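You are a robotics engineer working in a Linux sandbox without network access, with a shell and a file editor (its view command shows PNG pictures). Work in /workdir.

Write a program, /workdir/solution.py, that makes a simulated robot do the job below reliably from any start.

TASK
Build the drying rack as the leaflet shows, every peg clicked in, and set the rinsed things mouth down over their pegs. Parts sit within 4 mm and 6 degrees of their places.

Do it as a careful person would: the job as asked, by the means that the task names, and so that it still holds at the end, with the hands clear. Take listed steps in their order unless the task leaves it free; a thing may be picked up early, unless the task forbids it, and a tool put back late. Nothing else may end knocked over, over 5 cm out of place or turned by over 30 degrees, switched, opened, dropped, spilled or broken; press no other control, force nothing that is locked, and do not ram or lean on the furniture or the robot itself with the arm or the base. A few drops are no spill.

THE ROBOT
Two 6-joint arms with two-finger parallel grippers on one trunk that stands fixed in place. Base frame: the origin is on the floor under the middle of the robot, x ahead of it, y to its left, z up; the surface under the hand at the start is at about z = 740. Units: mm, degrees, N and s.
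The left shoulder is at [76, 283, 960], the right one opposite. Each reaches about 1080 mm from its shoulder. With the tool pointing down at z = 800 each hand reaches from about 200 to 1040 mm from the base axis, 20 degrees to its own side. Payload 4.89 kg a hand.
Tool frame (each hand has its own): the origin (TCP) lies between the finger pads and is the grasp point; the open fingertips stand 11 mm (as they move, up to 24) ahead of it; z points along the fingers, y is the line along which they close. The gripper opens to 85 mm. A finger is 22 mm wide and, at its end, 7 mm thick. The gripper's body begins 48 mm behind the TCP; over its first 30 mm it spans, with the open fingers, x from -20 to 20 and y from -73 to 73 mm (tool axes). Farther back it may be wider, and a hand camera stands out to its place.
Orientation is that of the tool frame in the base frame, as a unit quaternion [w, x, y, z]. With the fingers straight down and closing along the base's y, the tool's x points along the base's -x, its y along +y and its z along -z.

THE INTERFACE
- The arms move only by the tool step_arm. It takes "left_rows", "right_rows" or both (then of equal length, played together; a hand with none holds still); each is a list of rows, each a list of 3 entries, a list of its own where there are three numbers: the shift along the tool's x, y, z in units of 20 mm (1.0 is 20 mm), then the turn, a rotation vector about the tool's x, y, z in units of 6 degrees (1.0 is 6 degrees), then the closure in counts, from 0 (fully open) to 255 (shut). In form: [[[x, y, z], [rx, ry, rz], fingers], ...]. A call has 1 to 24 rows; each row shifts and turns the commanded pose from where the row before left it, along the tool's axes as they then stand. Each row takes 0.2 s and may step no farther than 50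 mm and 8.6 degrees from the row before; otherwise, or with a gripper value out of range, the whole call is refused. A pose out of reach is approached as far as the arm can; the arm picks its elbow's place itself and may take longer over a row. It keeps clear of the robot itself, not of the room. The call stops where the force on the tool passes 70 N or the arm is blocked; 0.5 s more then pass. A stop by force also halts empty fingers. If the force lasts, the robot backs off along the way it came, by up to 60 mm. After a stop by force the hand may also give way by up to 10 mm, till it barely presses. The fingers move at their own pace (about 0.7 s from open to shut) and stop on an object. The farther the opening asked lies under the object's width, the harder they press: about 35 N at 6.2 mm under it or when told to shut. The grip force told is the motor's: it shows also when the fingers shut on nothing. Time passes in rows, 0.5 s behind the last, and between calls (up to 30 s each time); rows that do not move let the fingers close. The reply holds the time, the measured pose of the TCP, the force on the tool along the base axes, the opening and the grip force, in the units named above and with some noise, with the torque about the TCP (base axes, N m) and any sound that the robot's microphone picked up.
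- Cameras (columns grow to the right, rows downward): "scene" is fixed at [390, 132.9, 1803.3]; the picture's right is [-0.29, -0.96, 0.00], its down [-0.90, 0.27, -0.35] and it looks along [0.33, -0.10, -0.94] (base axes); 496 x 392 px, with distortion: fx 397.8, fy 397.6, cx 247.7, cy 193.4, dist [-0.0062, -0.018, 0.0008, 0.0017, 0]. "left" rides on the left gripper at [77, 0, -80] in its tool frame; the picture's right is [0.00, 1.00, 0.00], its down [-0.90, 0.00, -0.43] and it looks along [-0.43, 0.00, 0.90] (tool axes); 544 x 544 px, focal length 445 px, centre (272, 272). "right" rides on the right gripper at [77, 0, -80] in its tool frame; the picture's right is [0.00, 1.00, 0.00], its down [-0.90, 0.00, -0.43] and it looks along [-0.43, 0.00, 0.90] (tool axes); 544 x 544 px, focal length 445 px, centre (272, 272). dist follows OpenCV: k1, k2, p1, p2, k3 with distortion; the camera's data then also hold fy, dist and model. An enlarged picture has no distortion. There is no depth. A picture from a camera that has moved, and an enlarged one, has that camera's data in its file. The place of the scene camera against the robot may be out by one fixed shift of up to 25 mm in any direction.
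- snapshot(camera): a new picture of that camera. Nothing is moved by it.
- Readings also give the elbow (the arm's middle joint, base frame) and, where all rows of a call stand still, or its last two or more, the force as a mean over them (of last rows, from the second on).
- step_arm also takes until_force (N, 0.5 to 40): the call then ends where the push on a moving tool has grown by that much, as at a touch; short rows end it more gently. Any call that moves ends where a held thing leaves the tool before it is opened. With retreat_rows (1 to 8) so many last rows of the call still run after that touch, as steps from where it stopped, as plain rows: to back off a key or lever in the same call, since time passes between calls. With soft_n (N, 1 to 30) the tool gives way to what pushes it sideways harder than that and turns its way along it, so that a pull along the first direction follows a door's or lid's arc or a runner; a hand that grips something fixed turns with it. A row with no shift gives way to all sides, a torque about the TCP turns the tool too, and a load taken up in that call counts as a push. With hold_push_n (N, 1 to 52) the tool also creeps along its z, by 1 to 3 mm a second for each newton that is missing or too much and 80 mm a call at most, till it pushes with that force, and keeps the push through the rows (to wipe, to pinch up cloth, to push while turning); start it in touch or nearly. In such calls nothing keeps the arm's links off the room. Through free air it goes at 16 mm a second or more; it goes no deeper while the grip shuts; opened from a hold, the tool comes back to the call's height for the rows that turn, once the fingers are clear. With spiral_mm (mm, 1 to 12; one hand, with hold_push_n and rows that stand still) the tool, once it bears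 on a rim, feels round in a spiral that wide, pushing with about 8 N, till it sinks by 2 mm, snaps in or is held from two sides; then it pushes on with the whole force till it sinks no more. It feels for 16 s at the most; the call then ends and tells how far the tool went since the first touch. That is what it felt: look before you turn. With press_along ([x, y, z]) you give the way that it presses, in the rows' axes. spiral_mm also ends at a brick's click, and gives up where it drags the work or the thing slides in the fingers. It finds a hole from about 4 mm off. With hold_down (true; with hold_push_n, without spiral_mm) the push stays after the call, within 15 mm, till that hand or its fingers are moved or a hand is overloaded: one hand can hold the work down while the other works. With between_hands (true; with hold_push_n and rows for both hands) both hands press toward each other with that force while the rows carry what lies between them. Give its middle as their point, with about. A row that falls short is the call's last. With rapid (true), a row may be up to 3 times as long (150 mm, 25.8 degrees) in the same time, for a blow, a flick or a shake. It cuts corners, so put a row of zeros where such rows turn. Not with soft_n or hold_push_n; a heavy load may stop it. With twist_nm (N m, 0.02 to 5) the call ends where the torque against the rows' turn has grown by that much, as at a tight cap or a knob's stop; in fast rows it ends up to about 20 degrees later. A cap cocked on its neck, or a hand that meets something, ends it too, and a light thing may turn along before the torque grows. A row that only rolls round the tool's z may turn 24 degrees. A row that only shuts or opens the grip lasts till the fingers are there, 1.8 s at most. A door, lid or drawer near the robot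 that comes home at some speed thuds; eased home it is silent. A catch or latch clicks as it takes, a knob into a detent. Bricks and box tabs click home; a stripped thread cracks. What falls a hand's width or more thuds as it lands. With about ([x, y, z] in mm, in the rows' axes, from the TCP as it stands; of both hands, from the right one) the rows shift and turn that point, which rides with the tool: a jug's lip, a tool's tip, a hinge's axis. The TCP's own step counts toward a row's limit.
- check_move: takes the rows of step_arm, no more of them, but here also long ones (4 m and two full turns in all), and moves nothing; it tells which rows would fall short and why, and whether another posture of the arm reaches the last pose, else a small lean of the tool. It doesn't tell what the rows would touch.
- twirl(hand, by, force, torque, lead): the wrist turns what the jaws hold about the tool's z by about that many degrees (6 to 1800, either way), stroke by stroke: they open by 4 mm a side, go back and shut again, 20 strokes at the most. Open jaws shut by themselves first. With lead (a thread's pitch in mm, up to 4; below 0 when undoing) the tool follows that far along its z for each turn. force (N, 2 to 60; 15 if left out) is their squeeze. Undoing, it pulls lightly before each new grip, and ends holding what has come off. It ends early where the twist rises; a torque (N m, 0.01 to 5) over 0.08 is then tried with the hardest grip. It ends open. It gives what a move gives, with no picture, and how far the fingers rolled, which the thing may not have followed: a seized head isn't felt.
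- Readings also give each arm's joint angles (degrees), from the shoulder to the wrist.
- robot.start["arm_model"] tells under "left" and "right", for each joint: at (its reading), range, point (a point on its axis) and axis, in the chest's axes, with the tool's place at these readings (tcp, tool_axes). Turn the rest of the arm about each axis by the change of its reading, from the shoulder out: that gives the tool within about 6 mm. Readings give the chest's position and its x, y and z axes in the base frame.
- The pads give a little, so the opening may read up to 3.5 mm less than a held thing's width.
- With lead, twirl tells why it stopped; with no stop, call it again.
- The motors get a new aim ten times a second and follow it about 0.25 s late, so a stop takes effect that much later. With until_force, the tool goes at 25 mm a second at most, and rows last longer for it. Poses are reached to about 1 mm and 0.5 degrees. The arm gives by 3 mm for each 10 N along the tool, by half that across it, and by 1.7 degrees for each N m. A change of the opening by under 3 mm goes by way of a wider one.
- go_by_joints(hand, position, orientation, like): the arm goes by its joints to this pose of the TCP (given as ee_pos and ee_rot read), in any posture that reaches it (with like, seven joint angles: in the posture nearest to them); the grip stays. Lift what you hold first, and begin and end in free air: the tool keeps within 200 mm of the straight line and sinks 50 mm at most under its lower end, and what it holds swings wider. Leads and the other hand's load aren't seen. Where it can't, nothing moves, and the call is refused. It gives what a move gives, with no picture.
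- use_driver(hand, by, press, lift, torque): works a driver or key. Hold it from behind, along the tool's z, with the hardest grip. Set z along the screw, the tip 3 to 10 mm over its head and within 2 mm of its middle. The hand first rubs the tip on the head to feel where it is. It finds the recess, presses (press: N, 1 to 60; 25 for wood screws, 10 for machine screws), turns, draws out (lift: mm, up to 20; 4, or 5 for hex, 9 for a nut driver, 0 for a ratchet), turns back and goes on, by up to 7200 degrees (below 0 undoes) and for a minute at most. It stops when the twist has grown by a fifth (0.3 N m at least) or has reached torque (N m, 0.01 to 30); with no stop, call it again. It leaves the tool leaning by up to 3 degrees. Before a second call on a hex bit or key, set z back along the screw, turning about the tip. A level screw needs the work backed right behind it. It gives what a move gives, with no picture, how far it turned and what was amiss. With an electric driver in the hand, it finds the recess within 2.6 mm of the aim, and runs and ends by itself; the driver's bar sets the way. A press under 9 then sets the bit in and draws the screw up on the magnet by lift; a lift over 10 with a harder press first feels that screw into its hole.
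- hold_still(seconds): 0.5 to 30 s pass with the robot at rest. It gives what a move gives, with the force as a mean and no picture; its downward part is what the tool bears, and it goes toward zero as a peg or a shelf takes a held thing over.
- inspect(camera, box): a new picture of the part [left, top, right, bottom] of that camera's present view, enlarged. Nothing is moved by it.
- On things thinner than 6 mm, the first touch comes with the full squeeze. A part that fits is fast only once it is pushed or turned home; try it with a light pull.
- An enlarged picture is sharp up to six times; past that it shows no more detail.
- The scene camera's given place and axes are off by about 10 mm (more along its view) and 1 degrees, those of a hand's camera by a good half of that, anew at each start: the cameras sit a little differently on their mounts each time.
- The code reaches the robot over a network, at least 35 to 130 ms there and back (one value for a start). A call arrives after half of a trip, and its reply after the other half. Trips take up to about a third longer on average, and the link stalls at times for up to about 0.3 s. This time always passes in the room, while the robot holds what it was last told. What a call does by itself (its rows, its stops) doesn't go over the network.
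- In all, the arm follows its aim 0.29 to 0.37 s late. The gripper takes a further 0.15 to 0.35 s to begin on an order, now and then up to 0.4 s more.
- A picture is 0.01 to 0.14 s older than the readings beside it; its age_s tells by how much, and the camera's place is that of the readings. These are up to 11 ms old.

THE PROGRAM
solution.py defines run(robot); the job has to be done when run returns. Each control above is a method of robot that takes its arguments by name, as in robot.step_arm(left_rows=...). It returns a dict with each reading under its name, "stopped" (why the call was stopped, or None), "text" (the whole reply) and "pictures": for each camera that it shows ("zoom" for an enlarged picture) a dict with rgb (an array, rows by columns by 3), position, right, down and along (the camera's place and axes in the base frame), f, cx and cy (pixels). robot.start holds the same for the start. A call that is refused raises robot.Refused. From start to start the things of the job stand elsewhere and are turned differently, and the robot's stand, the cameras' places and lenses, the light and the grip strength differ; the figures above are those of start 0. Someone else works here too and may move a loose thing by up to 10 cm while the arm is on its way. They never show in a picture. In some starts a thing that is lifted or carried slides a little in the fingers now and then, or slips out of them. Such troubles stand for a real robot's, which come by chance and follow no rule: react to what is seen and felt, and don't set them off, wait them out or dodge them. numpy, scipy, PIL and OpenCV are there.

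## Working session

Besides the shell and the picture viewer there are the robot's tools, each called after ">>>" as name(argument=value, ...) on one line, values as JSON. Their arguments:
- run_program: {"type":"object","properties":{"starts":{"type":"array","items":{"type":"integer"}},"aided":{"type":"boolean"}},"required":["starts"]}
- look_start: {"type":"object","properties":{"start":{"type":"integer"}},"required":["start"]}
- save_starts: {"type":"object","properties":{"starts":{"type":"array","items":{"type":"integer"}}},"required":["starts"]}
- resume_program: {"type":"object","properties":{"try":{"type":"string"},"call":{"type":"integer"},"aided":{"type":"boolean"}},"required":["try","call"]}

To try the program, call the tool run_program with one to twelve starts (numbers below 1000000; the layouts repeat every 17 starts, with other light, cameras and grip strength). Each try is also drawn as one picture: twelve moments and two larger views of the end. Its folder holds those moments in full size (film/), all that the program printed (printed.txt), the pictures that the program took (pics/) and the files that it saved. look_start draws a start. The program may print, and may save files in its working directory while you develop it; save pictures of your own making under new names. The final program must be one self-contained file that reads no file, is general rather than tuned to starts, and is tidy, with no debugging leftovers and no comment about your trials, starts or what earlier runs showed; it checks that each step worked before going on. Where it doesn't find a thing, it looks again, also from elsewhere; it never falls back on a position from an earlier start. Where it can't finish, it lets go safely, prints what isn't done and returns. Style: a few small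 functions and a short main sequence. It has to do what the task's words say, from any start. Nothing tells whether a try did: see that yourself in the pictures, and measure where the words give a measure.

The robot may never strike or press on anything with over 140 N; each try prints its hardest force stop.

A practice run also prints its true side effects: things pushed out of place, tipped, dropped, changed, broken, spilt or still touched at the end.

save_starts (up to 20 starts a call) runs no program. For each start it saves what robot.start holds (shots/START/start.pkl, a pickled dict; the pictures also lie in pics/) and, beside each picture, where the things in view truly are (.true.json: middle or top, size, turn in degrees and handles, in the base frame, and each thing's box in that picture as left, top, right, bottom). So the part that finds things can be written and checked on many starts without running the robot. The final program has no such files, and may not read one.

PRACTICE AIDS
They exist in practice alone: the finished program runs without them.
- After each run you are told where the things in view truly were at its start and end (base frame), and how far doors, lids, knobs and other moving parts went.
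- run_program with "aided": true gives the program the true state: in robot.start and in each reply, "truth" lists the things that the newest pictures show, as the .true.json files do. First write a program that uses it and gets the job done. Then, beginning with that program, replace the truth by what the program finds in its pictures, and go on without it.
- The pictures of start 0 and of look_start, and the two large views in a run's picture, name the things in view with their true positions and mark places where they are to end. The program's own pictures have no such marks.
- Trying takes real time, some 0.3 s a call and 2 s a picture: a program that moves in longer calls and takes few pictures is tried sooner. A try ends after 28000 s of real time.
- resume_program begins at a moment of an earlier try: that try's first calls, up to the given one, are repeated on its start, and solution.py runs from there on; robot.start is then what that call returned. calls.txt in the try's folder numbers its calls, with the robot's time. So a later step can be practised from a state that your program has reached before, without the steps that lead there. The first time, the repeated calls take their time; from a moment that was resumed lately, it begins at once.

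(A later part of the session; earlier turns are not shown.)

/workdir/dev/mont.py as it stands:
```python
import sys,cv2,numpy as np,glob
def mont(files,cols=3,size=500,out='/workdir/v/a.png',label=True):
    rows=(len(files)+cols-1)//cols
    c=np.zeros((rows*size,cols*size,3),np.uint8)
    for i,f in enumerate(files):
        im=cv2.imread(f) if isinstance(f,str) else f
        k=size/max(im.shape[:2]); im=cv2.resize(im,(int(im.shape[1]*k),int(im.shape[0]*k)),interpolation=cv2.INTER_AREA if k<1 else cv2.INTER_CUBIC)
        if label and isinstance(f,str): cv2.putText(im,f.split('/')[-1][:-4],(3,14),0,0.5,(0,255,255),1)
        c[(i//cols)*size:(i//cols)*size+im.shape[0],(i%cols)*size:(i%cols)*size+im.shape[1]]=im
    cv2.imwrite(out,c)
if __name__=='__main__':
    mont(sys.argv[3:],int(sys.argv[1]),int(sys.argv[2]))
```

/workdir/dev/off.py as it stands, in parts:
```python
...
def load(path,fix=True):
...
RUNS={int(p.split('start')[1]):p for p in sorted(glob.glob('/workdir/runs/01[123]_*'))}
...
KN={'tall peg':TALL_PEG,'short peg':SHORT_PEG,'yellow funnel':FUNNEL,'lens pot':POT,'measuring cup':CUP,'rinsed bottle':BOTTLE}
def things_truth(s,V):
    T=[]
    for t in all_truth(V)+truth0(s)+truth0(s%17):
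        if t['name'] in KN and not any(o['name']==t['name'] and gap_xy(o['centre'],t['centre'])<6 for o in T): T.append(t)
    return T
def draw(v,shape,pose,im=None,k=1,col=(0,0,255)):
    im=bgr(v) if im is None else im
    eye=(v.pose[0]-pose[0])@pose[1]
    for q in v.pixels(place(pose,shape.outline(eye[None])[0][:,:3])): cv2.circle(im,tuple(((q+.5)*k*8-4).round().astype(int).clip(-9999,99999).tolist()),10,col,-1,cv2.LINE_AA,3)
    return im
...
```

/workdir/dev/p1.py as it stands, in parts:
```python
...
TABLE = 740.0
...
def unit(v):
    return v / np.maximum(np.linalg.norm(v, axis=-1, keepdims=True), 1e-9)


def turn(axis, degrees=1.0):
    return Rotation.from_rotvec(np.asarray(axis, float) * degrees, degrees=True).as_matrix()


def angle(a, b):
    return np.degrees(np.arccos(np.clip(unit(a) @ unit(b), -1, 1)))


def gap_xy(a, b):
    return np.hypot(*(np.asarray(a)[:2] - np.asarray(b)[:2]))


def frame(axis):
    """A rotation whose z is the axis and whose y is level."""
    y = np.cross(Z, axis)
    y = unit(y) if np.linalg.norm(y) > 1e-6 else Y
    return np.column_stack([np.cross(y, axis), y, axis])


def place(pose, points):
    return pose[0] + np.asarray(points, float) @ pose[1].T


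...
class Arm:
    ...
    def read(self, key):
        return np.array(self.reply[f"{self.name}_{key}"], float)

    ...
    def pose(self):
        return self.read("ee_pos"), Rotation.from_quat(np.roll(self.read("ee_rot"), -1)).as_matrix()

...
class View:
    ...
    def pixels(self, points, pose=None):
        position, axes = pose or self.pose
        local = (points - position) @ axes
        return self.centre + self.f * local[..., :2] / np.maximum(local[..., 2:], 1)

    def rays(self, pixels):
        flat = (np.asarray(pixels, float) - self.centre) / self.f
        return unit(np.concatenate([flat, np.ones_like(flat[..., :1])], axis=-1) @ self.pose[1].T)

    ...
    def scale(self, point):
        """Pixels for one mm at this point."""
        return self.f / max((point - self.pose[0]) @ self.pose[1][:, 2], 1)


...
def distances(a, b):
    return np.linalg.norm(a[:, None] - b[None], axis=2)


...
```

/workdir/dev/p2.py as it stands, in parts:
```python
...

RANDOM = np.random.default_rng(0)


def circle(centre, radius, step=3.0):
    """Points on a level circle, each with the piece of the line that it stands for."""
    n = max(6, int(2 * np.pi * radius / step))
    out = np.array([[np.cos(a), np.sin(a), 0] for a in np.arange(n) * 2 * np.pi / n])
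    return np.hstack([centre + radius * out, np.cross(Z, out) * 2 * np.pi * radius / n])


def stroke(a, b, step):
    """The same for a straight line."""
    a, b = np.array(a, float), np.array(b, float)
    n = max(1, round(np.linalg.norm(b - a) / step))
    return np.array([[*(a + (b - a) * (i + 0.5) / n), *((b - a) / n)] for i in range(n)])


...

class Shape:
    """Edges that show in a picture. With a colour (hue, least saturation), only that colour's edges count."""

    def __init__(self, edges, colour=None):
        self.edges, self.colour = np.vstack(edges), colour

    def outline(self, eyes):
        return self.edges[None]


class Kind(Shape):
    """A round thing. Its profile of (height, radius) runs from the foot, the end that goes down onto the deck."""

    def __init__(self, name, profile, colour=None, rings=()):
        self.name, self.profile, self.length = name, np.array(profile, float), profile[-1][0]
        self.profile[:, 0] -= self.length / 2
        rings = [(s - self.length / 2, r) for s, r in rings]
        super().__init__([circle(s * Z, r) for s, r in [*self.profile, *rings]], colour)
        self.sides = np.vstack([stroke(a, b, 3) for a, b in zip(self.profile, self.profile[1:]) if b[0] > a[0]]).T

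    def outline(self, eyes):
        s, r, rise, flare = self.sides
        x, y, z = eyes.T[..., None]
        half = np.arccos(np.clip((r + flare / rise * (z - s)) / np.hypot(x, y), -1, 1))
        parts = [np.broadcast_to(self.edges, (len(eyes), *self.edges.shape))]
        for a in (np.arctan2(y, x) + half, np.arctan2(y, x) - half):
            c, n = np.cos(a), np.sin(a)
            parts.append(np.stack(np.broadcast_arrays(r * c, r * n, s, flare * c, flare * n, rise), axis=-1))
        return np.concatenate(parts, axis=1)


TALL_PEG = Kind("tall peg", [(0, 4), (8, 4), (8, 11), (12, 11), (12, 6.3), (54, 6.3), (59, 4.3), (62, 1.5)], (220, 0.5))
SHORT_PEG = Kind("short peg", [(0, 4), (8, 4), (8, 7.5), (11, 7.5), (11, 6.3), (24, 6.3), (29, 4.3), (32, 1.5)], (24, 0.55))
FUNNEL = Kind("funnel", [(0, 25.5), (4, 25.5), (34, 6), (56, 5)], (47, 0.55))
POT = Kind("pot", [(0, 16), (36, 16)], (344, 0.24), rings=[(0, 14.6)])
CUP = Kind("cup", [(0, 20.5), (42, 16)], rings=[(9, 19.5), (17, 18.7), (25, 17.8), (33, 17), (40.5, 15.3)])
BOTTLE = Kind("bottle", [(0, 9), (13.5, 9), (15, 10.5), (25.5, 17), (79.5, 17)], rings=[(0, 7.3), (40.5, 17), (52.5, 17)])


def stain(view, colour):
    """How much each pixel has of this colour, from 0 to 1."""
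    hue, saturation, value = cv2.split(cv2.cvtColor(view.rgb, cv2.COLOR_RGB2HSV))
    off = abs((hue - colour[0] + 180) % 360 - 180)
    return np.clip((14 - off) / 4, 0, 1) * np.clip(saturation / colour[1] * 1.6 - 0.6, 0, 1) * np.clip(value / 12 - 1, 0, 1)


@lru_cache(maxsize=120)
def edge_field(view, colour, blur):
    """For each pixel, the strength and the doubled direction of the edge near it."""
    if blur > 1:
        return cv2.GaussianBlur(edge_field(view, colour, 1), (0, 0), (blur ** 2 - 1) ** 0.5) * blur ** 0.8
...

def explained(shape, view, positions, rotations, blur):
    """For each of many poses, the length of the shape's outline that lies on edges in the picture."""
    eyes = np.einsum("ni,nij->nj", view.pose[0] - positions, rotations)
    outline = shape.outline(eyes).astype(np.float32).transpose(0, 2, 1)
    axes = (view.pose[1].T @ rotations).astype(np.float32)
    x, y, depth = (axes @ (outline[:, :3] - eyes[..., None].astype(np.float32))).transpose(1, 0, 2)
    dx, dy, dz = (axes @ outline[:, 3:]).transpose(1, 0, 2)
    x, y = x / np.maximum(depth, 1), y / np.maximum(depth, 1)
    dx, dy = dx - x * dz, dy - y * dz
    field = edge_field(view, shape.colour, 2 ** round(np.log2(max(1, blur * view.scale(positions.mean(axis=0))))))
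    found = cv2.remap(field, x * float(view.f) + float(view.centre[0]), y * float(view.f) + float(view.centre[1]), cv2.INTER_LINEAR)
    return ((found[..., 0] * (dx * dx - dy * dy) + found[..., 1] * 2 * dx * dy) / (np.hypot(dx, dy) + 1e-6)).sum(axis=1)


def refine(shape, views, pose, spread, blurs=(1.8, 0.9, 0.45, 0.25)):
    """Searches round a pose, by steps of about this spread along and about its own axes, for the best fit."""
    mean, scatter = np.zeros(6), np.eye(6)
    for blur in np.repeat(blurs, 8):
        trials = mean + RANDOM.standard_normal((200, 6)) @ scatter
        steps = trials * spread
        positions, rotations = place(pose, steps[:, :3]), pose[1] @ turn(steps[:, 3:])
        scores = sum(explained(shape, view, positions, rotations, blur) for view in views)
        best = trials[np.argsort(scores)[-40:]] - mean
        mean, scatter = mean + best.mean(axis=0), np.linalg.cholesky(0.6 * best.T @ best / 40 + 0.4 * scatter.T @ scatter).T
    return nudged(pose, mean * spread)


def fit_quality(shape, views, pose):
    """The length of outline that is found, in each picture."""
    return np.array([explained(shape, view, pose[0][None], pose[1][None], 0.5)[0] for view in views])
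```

View /workdir/v/a.png

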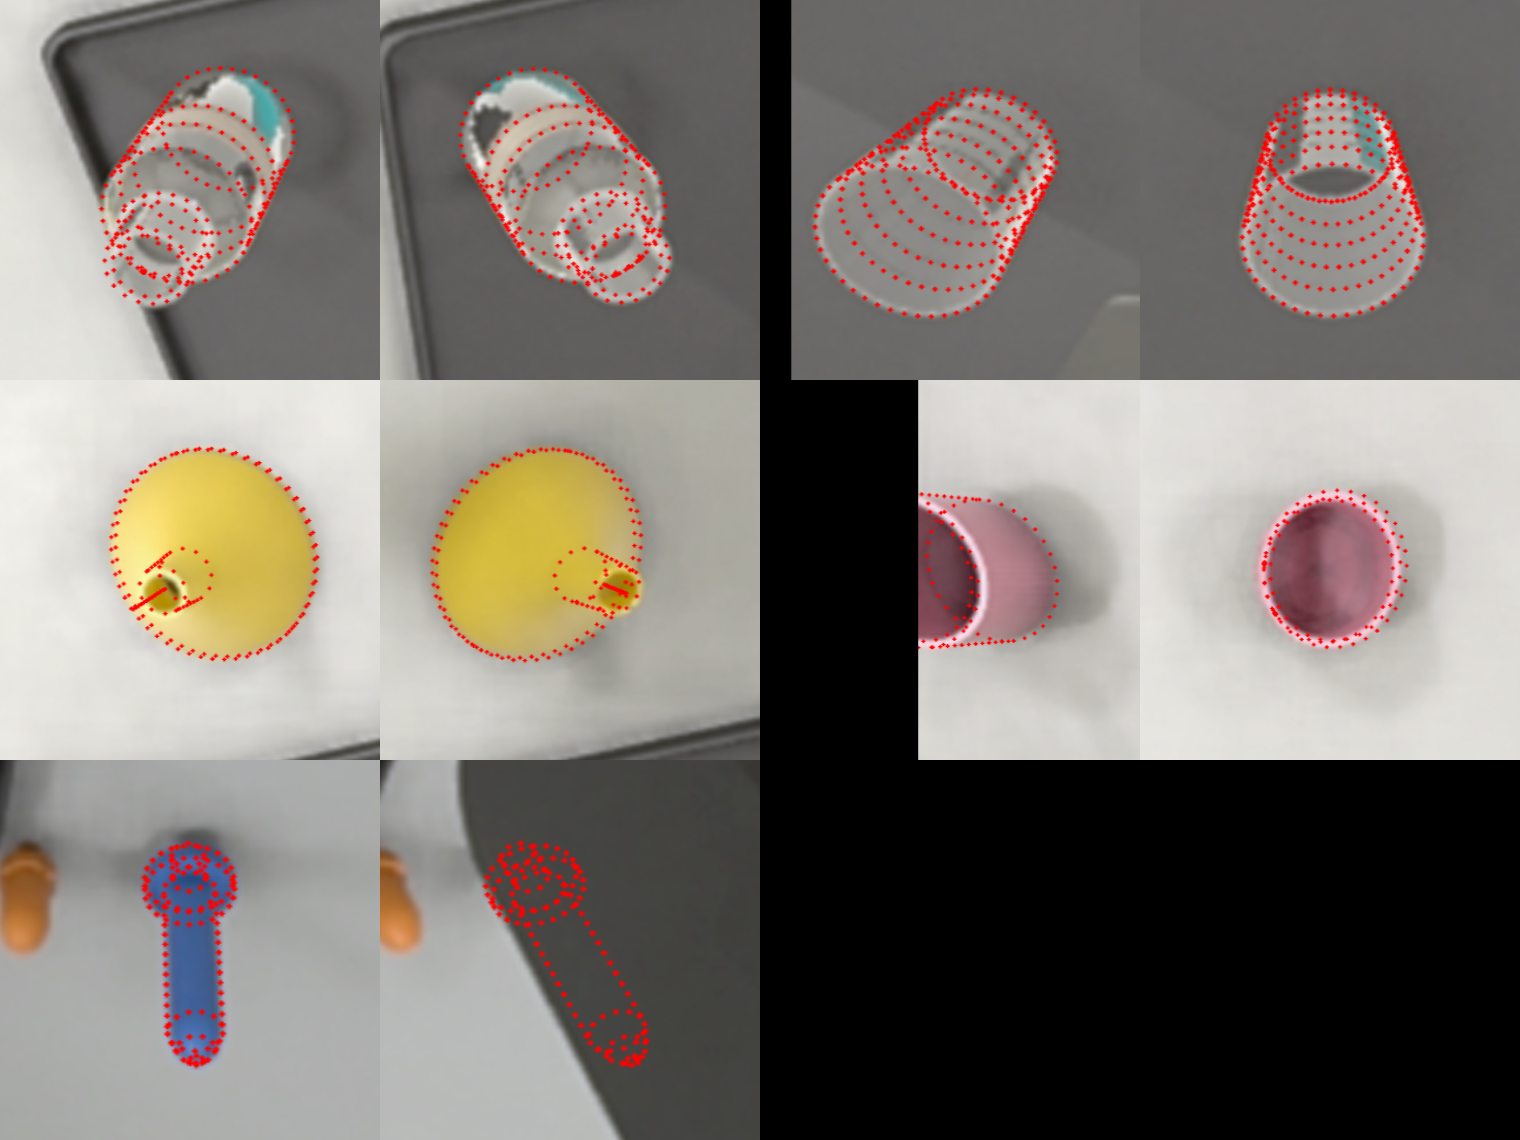

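```bash
cd /workdir; python - <<'EOF'
s=open('dev/p2.py').read()
a=s.index('class Kind(Shape)'); b=s.index('def stain')
s=s[:a]+'''class Kind(Shape):
    """A round thing. Its profile of (height, radius) runs from the foot, the end that goes down onto the deck.

    Its own z runs from the foot to the head, from its middle. tilts are the ways it can rest, the likeliest
    first; plain is the length of outline that it shows to a camera as a rule.
    """

    def __init__(self, name, profile, tilts, plain, colour=None, rings=()):
        self.name, self.tilts, self.plain, self.length = name, tilts, plain, profile[-1][0]
        self.profile = np.array(profile) - [self.length / 2, 0]
        rings = [(s - self.length / 2, r) for s, r in rings]
        super().__init__([circle(s * Z, r) for s, r in [*self.profile, *rings]], colour)
        self.sides = np.vstack([stroke(a, b, 3) for a, b in zip(self.profile, self.profile[1:]) if b[0] > a[0]]).T

    def outline(self, eyes):
        s, r, rise, flare = self.sides
        x, y, z = eyes.T[..., None]
        grazing = (r + flare / rise * (z - s)) / np.hypot(x, y)
        shows = abs(grazing) < 1
        parts = [np.broadcast_to(self.edges, (len(eyes), *self.edges.shape))]
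        for side in (-1, 1):
            around = np.arctan2(y, x) + side * np.arccos(grazing * shows)
            c, n = np.cos(around) * shows, np.sin(around) * shows
            parts.append(np.stack([r * c, r * n, s * shows, flare * c, flare * n, rise * shows], axis=-1))
        return np.concatenate(parts, axis=1)

    def depth(self, axis):
        """How far it reaches below its middle."""
        return np.max(self.profile @ [-axis[2], np.hypot(axis[0], axis[1])])


TALL_PEG = Kind("tall peg", [(0, 4), (8, 4), (8, 11), (12, 11), (12, 6.3), (54, 6.3), (59, 4.3), (62, 1.5)],
                (0, 35, 66, 94), 135, (220, 0.5))
SHORT_PEG = Kind("short peg", [(0, 4), (8, 4), (8, 7.5), (11, 7.5), (11, 6.3), (24, 6.3), (29, 4.3), (32, 1.5)],
                 (0, 35, 66, 94), 105, (24, 0.55))
FUNNEL = Kind("funnel", [(0, 25.5), (4, 25.5), (34, 6), (56, 5)], (0, 110), 240, (47, 0.55))
POT = Kind("pot", [(0, 16), (36, 16)], (180, 0, 90), 150, (344, 0.24), rings=[(0, 14.6)])
CUP = Kind("cup", [(0, 20.5), (42, 16)], (180, 0, 96), 210, rings=[(9, 19.5), (17, 18.7), (25, 17.8), (33, 17), (40.5, 15.3)])
BOTTLE = Kind("bottle", [(0, 9), (13.5, 9), (15, 10.5), (25.5, 17), (79.5, 17)], (180, 0, 90), 200,
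              rings=[(0, 7.3), (40.5, 17), (52.5, 17)])


'''+s[b:]
a=s.index('def fit_quality')
s=s[:a]+'''def support(shape, views, positions, rotation, blur):
    """The length of outline found for each of these places, in the two pictures that show the most of it."""
    scores = np.zeros((len(views) + 1, len(positions)))
    for view, row in zip(views, scores):
        shown = np.flatnonzero(view.shows(positions))
        for part in np.array_split(shown, len(shown) // 500 + 1) if len(shown) else ():
            row[part] = explained(shape, view, positions[part], np.tile(rotation, (len(part), 1, 1)), blur)
    second, first = np.sort(scores, axis=0)[-2:]
    return 0.3 * first + 0.7 * second


@dataclass(eq=False)
class Thing:
    kind: Kind
    pose: tuple
    quality: float = 1.0

    @property
    def axis(self):
        return self.pose[1][:, 2]


def measure(kind, views, pose, spread=2.0):
    """Fits a thing that is near this pose. An upright one is taken to stand plumb unless it clearly leans."""
    views = [view for view in views if view.shows(pose[0])]
    fits = [(refine(kind, views, pose, np.array([spread] * 3 + [7, 7, 0])), 1.0)]
    if abs(fits[0][0][1][2, 2]) > 0.96:
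        plumb = fits[0][0][0], frame(Z * np.sign(pose[1][2, 2]))
        fits.append((refine(kind, views, plumb, np.array([1, 1, 1, 0, 0, 0]), (0.45, 0.25)), 1.1))
    things = [Thing(kind, fit, bonus * support(kind, views, fit[0][None], fit[1], 0.5)[0] / kind.plain) for fit, bonus in fits]
    return max(things, key=lambda thing: thing.quality)


def likely_spots(kind, views, spots):
    """Those of the spots where two pictures show the thing's colour or, for glass, any edges."""
    votes = np.zeros(len(spots))
    for view in views:
        shown = np.flatnonzero(view.shows(spots))
        u, v = view.pixels(spots[shown]).astype(int).T
        votes[shown] += signs(view, kind.colour)[v, u]
    return spots[votes >= 2]


@lru_cache(maxsize=20)
def signs(view, colour):
    if colour:
        return stain(view, colour) > 0.5
    return cv2.GaussianBlur(np.linalg.norm(edge_field(view, None, 1), axis=2), (0, 0), view.f / 40) > 0.11


def find(kind, views, area, count, tilts=None, floors=(2, 11, 19), step=4.0):
    """The best matches for a kind of thing, at the spots (x, y) of an area and in any way it can rest."""
    guesses = []
    for tilt, floor in product(tilts or kind.tilts, floors):
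        height = TABLE + floor + kind.depth(turn(Y, tilt) @ Z)
        spots = likely_spots(kind, views, np.column_stack([area, np.full(len(area), height)]))
        for heading in range(0, 360, 20) if tilt % 180 else [0]:
            rotation = frame(turn(Z, heading) @ turn(Y, tilt) @ Z)
            scores = support(kind, views, spots, rotation, step / 2)
            guesses += [(scores[i], spots[i], rotation) for i in np.argsort(-scores)[:40]]
    chosen = []
    for _, spot, rotation in sorted(guesses, key=lambda guess: -guess[0]):
        near = [other for other in chosen if gap_xy(spot, other[0]) < kind.length / 3]
        if len(near) < 3 and len(chosen) < 3 * count + 3 and all(angle(rotation[:, 2], other[1][:, 2]) > 50 for other in near):
            chosen.append((spot, rotation))
    return [measure(kind, views, pose) for pose in chosen]


def grid(low, high, step):
    return np.mgrid[low[0]:high[0]:step, low[1]:high[1]:step].reshape(2, -1).T
'''
open('dev/p2.py','w').write(s)
s=open('dev/p1.py').read()
s=s.replace('''    def rays(self, pixels):''','''    def shows(self, points):
        return np.all(abs(self.pixels(points) - self.centre) < self.centre - 2, axis=-1)

    def rays(self, pixels):''')
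open('dev/p1.py','w').write(s)
EOF
cat > /tmp/c.py <<'EOF'
exec(open('/workdir/dev/off.py').read())
import time
cv2.setNumThreads(1)
area=grid((300,-700),(1060,620),4)
for s in map(int,sys.argv[1:]):
    st,V=load(RUNS[s]); S=[v for v in V if v.tag=='survey']; T=things_truth(s,V)
    for k,n in ((TALL_PEG,4),(SHORT_PEG,3),(FUNNEL,1),(POT,1),(BOTTLE,4),(CUP,1)):
        t0=time.time(); F=find(k,S,area,n) if k.colour else find(k,S,area,n,k.tilts[:1],(2,)); out=[]
        for f in sorted(F,key=lambda f:-f.quality):
            t=min(T,key=lambda t:np.linalg.norm(f.pose[0]-t['centre'])); d=np.linalg.norm(f.pose[0]-t['centre']); tilt=angle(f.axis,Z if k.tilts[0]==0 else -Z)
            ok=KN[t['name']] is k and d<4 and abs(tilt-t['tilt'])<9
            out.append(f"{f.quality:.2f}"+('*' if ok else f"({KN[t['name']].name[:3]},t{tilt:.0f})" if d<25 else ''))
        print(s,k.name,f'{time.time()-t0:.1f}s',' '.join(out[:n+4]))
EOF
export OMP_NUM_THREADS=1; (python /tmp/c.py 18 20 > /tmp/o1 &  python /tmp/c.py 31 33 > /tmp/o2; wait); cat /tmp/o1 /tmp/o2
```

```text
18 tall peg 6.5s 1.19* 1.17* 1.17* 1.15* 0.97* 0.72(tal,t44) 0.68 0.57
18 short peg 3.9s 1.43* 1.43* 1.40* 1.40* 1.14(sho,t155) 1.13* 0.90(sho,t50)
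18 funnel 2.0s 1.19* 0.64 0.44(fun,t112) 0.38(fun,t120) 0.33(fun,t110)
18 pot 1.7s 1.07* 1.07* 0.87(pot,t180) 0.66(pot,t113) 0.62(pot,t124)
18 bottle 4.6s 1.47* 1.43* 1.22* 1.15 1.14* 0.83 0.63 0.59
18 cup 3.3s 1.43(bot,t16) 1.41 1.25 1.09* 1.02(bot,t8)
20 tall peg 4.6s 1.27* 1.27* 1.22* 1.22* 1.14* 1.10* 0.70 0.61(tal,t66)
20 short peg 3.0s 1.15* 1.15* 0.91* 0.86* 0.86(sho,t47) 0.75(sho,t19) 0.72(sho,t30)
20 funnel 1.3s 1.22* 1.14 1.14 1.14 0.23(fun,t114)
20 pot 1.3s 1.03* 1.03* 0.88(pot,t180) 0.88(pot,t180) 0.50(pot,t90)
20 bottle 4.4s 1.28* 1.04* 0.87* 0.80(pot,t0) 0.69 0.68(cup,t0) 0.51
20 cup 3.5s 1.23(pot,t8) 1.12(fun,t20) 1.07(bot,t0) 1.05 1.00*
31 tall peg 7.0s 1.14* 1.13* 1.11* 0.93* 0.76 0.74 0.66(tal,t44) 0.66(tal,t69)
31 short peg 3.3s 1.00(sho,t47) 0.99* 0.95(sho,t122) 0.85(sho,t125) 0.85(sho,t125) 0.79(sho,t74) 0.79(sho,t36)
31 funnel 1.2s 1.35* 1.12* 0.32 0.32(fun,t124) 0.31
31 pot 1.5s 0.97(pot,t180) 0.97(pot,t180) 0.97(pot,t180) 0.95* 0.83(pot,t14)
31 bottle 3.3s 1.40* 1.32* 1.25* 1.22(pot,t18) 0.81 0.75 0.62
31 cup 3.4s 1.50(pot,t0) 1.26(bot,t0) 1.19 1.13(bot,t0) 1.10*
33 tall peg 5.3s 1.15* 1.14* 1.12* 1.12* 1.01* 0.99* 0.61(tal,t50) 0.51(tal,t86)
33 short peg 2.9s 1.07* 0.88(sho,t22) 0.85* 0.84(sho,t79) 0.82(sho,t115) 0.79(sho,t47) 0.78(sho,t46)
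33 funnel 1.8s 1.09* 0.51 0.41 0.37 0.36
33 pot 1.3s 1.05* 0.88(pot,t159) 0.85(pot,t24) 0.82(pot,t180) 0.82(pot,t180)
33 bottle 4.0s 1.20* 1.09(pot,t14) 1.01* 0.82(cup,t5) 0.71(bot,t0) 0.59 0.51 0.43
33 cup 3.0s 1.50(pot,t0) 1.48 1.46* 0.95(bot,t0) 0.93
```

```bash
cd /workdir; python - <<'EOF'
s=open('dev/p2.py').read()
a=s.index('class Shape'); b=s.index('def stain')
s=s[:a]+'''class Shape:
    """Edges that show in a picture. With a colour (hue, least saturation), only the edges of that colour count."""

    def __init__(self, edges, colour=None):
        self.edges, self.colour = np.vstack(edges).T.astype(np.float32), colour

    def outline(self, eyes):
        """The edges as seen from each of these places, and the turn that brings them into the shape's own axes."""
        return self.edges[None], np.eye(3)


class Kind:
    """A round thing. Its profile of (height, radius) runs from the foot, the end that goes down onto the deck.

    Its own z runs from its middle to its head. tilts are the ways in which it can rest, the likeliest first;
    plain is its usual score in a picture; rings are further lines round it.
    """

    def __init__(self, name, profile, tilts, plain, colour=None, rings=()):
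        self.name, self.tilts, self.plain, self.colour, self.length = name, tilts, plain, colour, profile[-1][0]
        self.profile = np.array(profile) - [self.length / 2, 0]
        self.rings = np.vstack([circle((s - self.length / 2) * Z, r, 2.5) for s, r in [*profile, *rings]])
        looks = [self.seen_from(turn(Y, tilt) @ Z * 280) for tilt in range(0, 181, 2)]
        most = max(map(len, looks))
        self.looks = np.float32([np.pad(look, ((0, most - len(look)), (0, 0))).T for look in looks])

    def radius(self, heights):
        return np.interp(heights, *self.profile.T, left=-1, right=-1)

    def seen_from(self, eye):
        """The edges that show from this place in the xz plane; lines that fall together count once."""
        s, r, rise, flare = np.vstack([stroke(a, b, 2.5) for a, b in zip(self.profile, self.profile[1:]) if b[0] > a[0]]).T
        c = (r + flare / rise * (eye[2] - s)) / max(eye[0], 1e-3)
        n = np.sqrt(np.clip(1 - c * c, 0, 1))
        sides = np.column_stack([r * c, r * n, s, flare * c, flare * n, rise])[n > 0]
        edges = np.vstack([self.rings, sides, sides * [1, -1, 1, 1, -1, 1]])
        sight = unit(eye - edges[:, :3])
        if self.colour:
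            x, y, z = (edges[:, :3] + sight * np.arange(0.7, 80, 0.7)[:, None, None]).T
            hidden = np.any(np.hypot(x, y) < self.radius(z) - 0.2, axis=1)
            edges, sight = edges[~hidden], sight[~hidden]
        steps = np.cross(sight, edges[:, 3:])
        overlap = np.exp(-(distances(sight, sight) * 280 / 1.5) ** 2) * (unit(steps) @ unit(steps).T) ** 2
        edges[:, 3:] /= np.maximum(1, overlap @ np.linalg.norm(steps, axis=1) / 2.7)[:, None]
        return edges

    def outline(self, eyes):
        tilts = np.degrees(np.arccos(unit(eyes)[:, 2]))
        return self.looks[np.rint(tilts / 2).astype(int)], turn(np.degrees(np.arctan2(eyes[:, 1:2], eyes[:, :1])) * Z)

    def depth(self, axis):
        """How far it reaches below its middle."""
        return np.max(self.profile @ [-axis[2], np.hypot(axis[0], axis[1])])


TALL_PEG = Kind("tall peg", [(0, 4), (8, 4), (8, 11), (12, 11), (12, 6.3), (54, 6.3), (59, 4.3), (62, 1.5)],
                (0, 35, 66, 94), 100, (220, 0.5))
SHORT_PEG = Kind("short peg", [(0, 4), (8, 4), (8, 7.5), (11, 7.5), (11, 6.3), (24, 6.3), (29, 4.3), (32, 1.5)],
                 (0, 35, 66, 94), 100, (24, 0.55))
FUNNEL = Kind("funnel", [(0, 25.5), (4, 25.5), (34, 6), (56, 5)], (0, 110), 100, (47, 0.55))
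POT = Kind("pot", [(0, 16), (36, 16)], (180, 0, 90), 100, (344, 0.24), rings=[(0, 14)])
CUP = Kind("cup", [(0, 20.5), (42, 16)], (180, 0, 96), 100, rings=[(40.5, 15.3)])
BOTTLE = Kind("bottle", [(0, 9), (13.5, 9), (15, 10.5), (25.5, 17), (79.5, 17)], (180, 0, 90), 100,
              rings=[(0, 7.3), (40.5, 17), (52.5, 17)])


'''+s[b:]
a=s.index('def explained'); b=s.index('def refine')
s=s[:a]+'''def explained(shape, view, positions, rotations, blur):
    """For each of many poses, the length of the shape's outline that lies on edges in the picture, less some of the rest."""
    outline, spin = shape.outline(np.einsum("ni,nij->nj", view.pose[0] - positions, rotations))
    axes = np.float32(view.pose[1].T @ rotations @ spin)
    x, y, depth = (axes @ outline[:, :3] + np.float32((positions - view.pose[0]) @ view.pose[1])[..., None]).transpose(1, 0, 2)
    dx, dy, dz = (axes @ outline[:, 3:]).transpose(1, 0, 2)
    x, y = x / np.maximum(depth, 1), y / np.maximum(depth, 1)
    dx, dy = dx - x * dz, dy - y * dz
    field = edge_field(view, shape.colour, 2 ** round(np.log2(max(1, blur * view.scale(positions.mean(axis=0))))))
    found = cv2.remap(field, x * float(view.f) + float(view.centre[0]), y * float(view.f) + float(view.centre[1]), cv2.INTER_LINEAR)
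    length = np.sqrt(dx * dx + dy * dy) + 1e-6
    return ((found[..., 0] * (dx * dx - dy * dy) + found[..., 1] * 2 * dx * dy) / length - DOUBT * length).sum(axis=1)


'''+s[b:]
s=s.replace("RANDOM = np.random.default_rng(0)","RANDOM = np.random.default_rng(0)\nDOUBT = 0.15")
open('dev/p2.py','w').write(s)
s=open('dev/off.py').read()
s=s.replace("""    for q in v.pixels(place(pose,shape.outline(eye[None])[0][:,:3])):""","""    o,sp=shape.outline(eye[None]); o=o[0].T; o=o[abs(o[:,3:]).sum(1)>0]
    for q in v.pixels(place((pose[0],pose[1]@np.reshape(sp,(3,3))),o[:,:3])):""")
open('dev/off.py','w').write(s)
EOF
export OMP_NUM_THREADS=1; (python /tmp/c.py 18 20 > /tmp/o1 &  python /tmp/c.py 31 33 > /tmp/o2; wait); cat /tmp/o1 /tmp/o2
```

```text
18 tall peg 2.8s 0.96* 0.96* 0.78* 0.78* 0.78* 0.73* 0.73* 0.46(tal,t83)
18 short peg 2.0s 0.50* 0.47* 0.37* 0.29(sho,t0) 0.22(sho,t162) 0.18(sho,t60) 0.17(sho,t62)
18 funnel 1.1s 1.37* 0.64 0.35(fun,t111) 0.19(fun,t122) 0.18
18 pot 1.1s 1.02* 1.02* 0.70(pot,t177) 0.70(pot,t177) 0.39(pot,t82)
18 bottle 2.3s 1.06* 1.00* 0.92* 0.79* 0.57 0.44 0.17 0.08
18 cup 0.9s 0.99* 0.52(pot,t30) 0.44(bot,t12) 0.36 0.35(bot,t7)
20 tall peg 2.3s 0.92* 0.92* 0.77* 0.77* 0.77* 0.74* 0.74* 0.70*
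20 short peg 1.8s 0.40* 0.40* 0.30* 0.30* 0.29* 0.16(sho,t45) 0.14(sho,t180)
20 funnel 0.8s 1.14* 0.15(fun,t99) 0.11(fun,t112) 0.08(fun,t115) 0.06
20 pot 0.9s 0.77* 0.77* 0.77* 0.48(pot,t180) 0.48(pot,t180)
20 bottle 2.1s 0.96* 0.68* 0.46* 0.37(pot,t7) 0.05 -0.01 -0.20
20 cup 1.1s 0.78* 0.62 0.61(pot,t10) 0.30 0.25
31 tall peg 3.0s 0.81* 0.79* 0.79* 0.78* 0.78* 0.78* 0.66* 0.66*
31 short peg 1.8s 0.33* 0.32* 0.27(sho,t77) 0.27(sho,t77) 0.26(sho,t78) 0.19(sho,t50) 0.14(sho,t52)
31 funnel 0.7s 1.35* 0.39 0.16(fun,t96) 0.16(fun,t114) 0.15(fun,t117)
31 pot 0.9s 0.78* 0.60(pot,t0) 0.43(pot,t177) 0.42(pot,t180) 0.16
31 bottle 1.6s 1.08* 1.07* 0.92* 0.82(pot,t0) 0.39 0.07
31 cup 0.9s 0.97* 0.48(pot,t8) 0.48(bot,t5) 0.41(bot,t5) 0.33
33 tall peg 2.5s 0.72* 0.72* 0.71* 0.67* 0.67* 0.64* 0.64* 0.64*
33 short peg 1.7s 0.39* 0.35* 0.35* 0.30(sho,t79) 0.26* 0.26* 0.23(sho,t66)
33 funnel 0.9s 1.30* 0.56 0.25(fun,t119) 0.14(fun,t106) 0.11
33 pot 0.8s 0.89* 0.89* 0.89* 0.46(pot,t175) 0.46(pot,t175)
33 bottle 1.6s 0.83* 0.77(pot,t18) 0.68* 0.31 0.03 0.02
33 cup 0.8s 0.94(cup,t0) 0.69 0.54(pot,t9) 0.35(bot,t5) 0.25(bot,t6)
```

```bash
cd /workdir; ls; ls dev; wc dev/p1.py dev/p2.py
```

```text
dev
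pics
runs
shots
solution.py
start0
v
base.py
c1.py
e1.py
e2.py
e20.py
e3.py
e4.py
lens.pkl
meas.py
mont.py
off.py
p1.py
p2.py
  306  1599 13188 dev/p1.py
  211  1521 10899 dev/p2.py
  517  3120 24087 total
```

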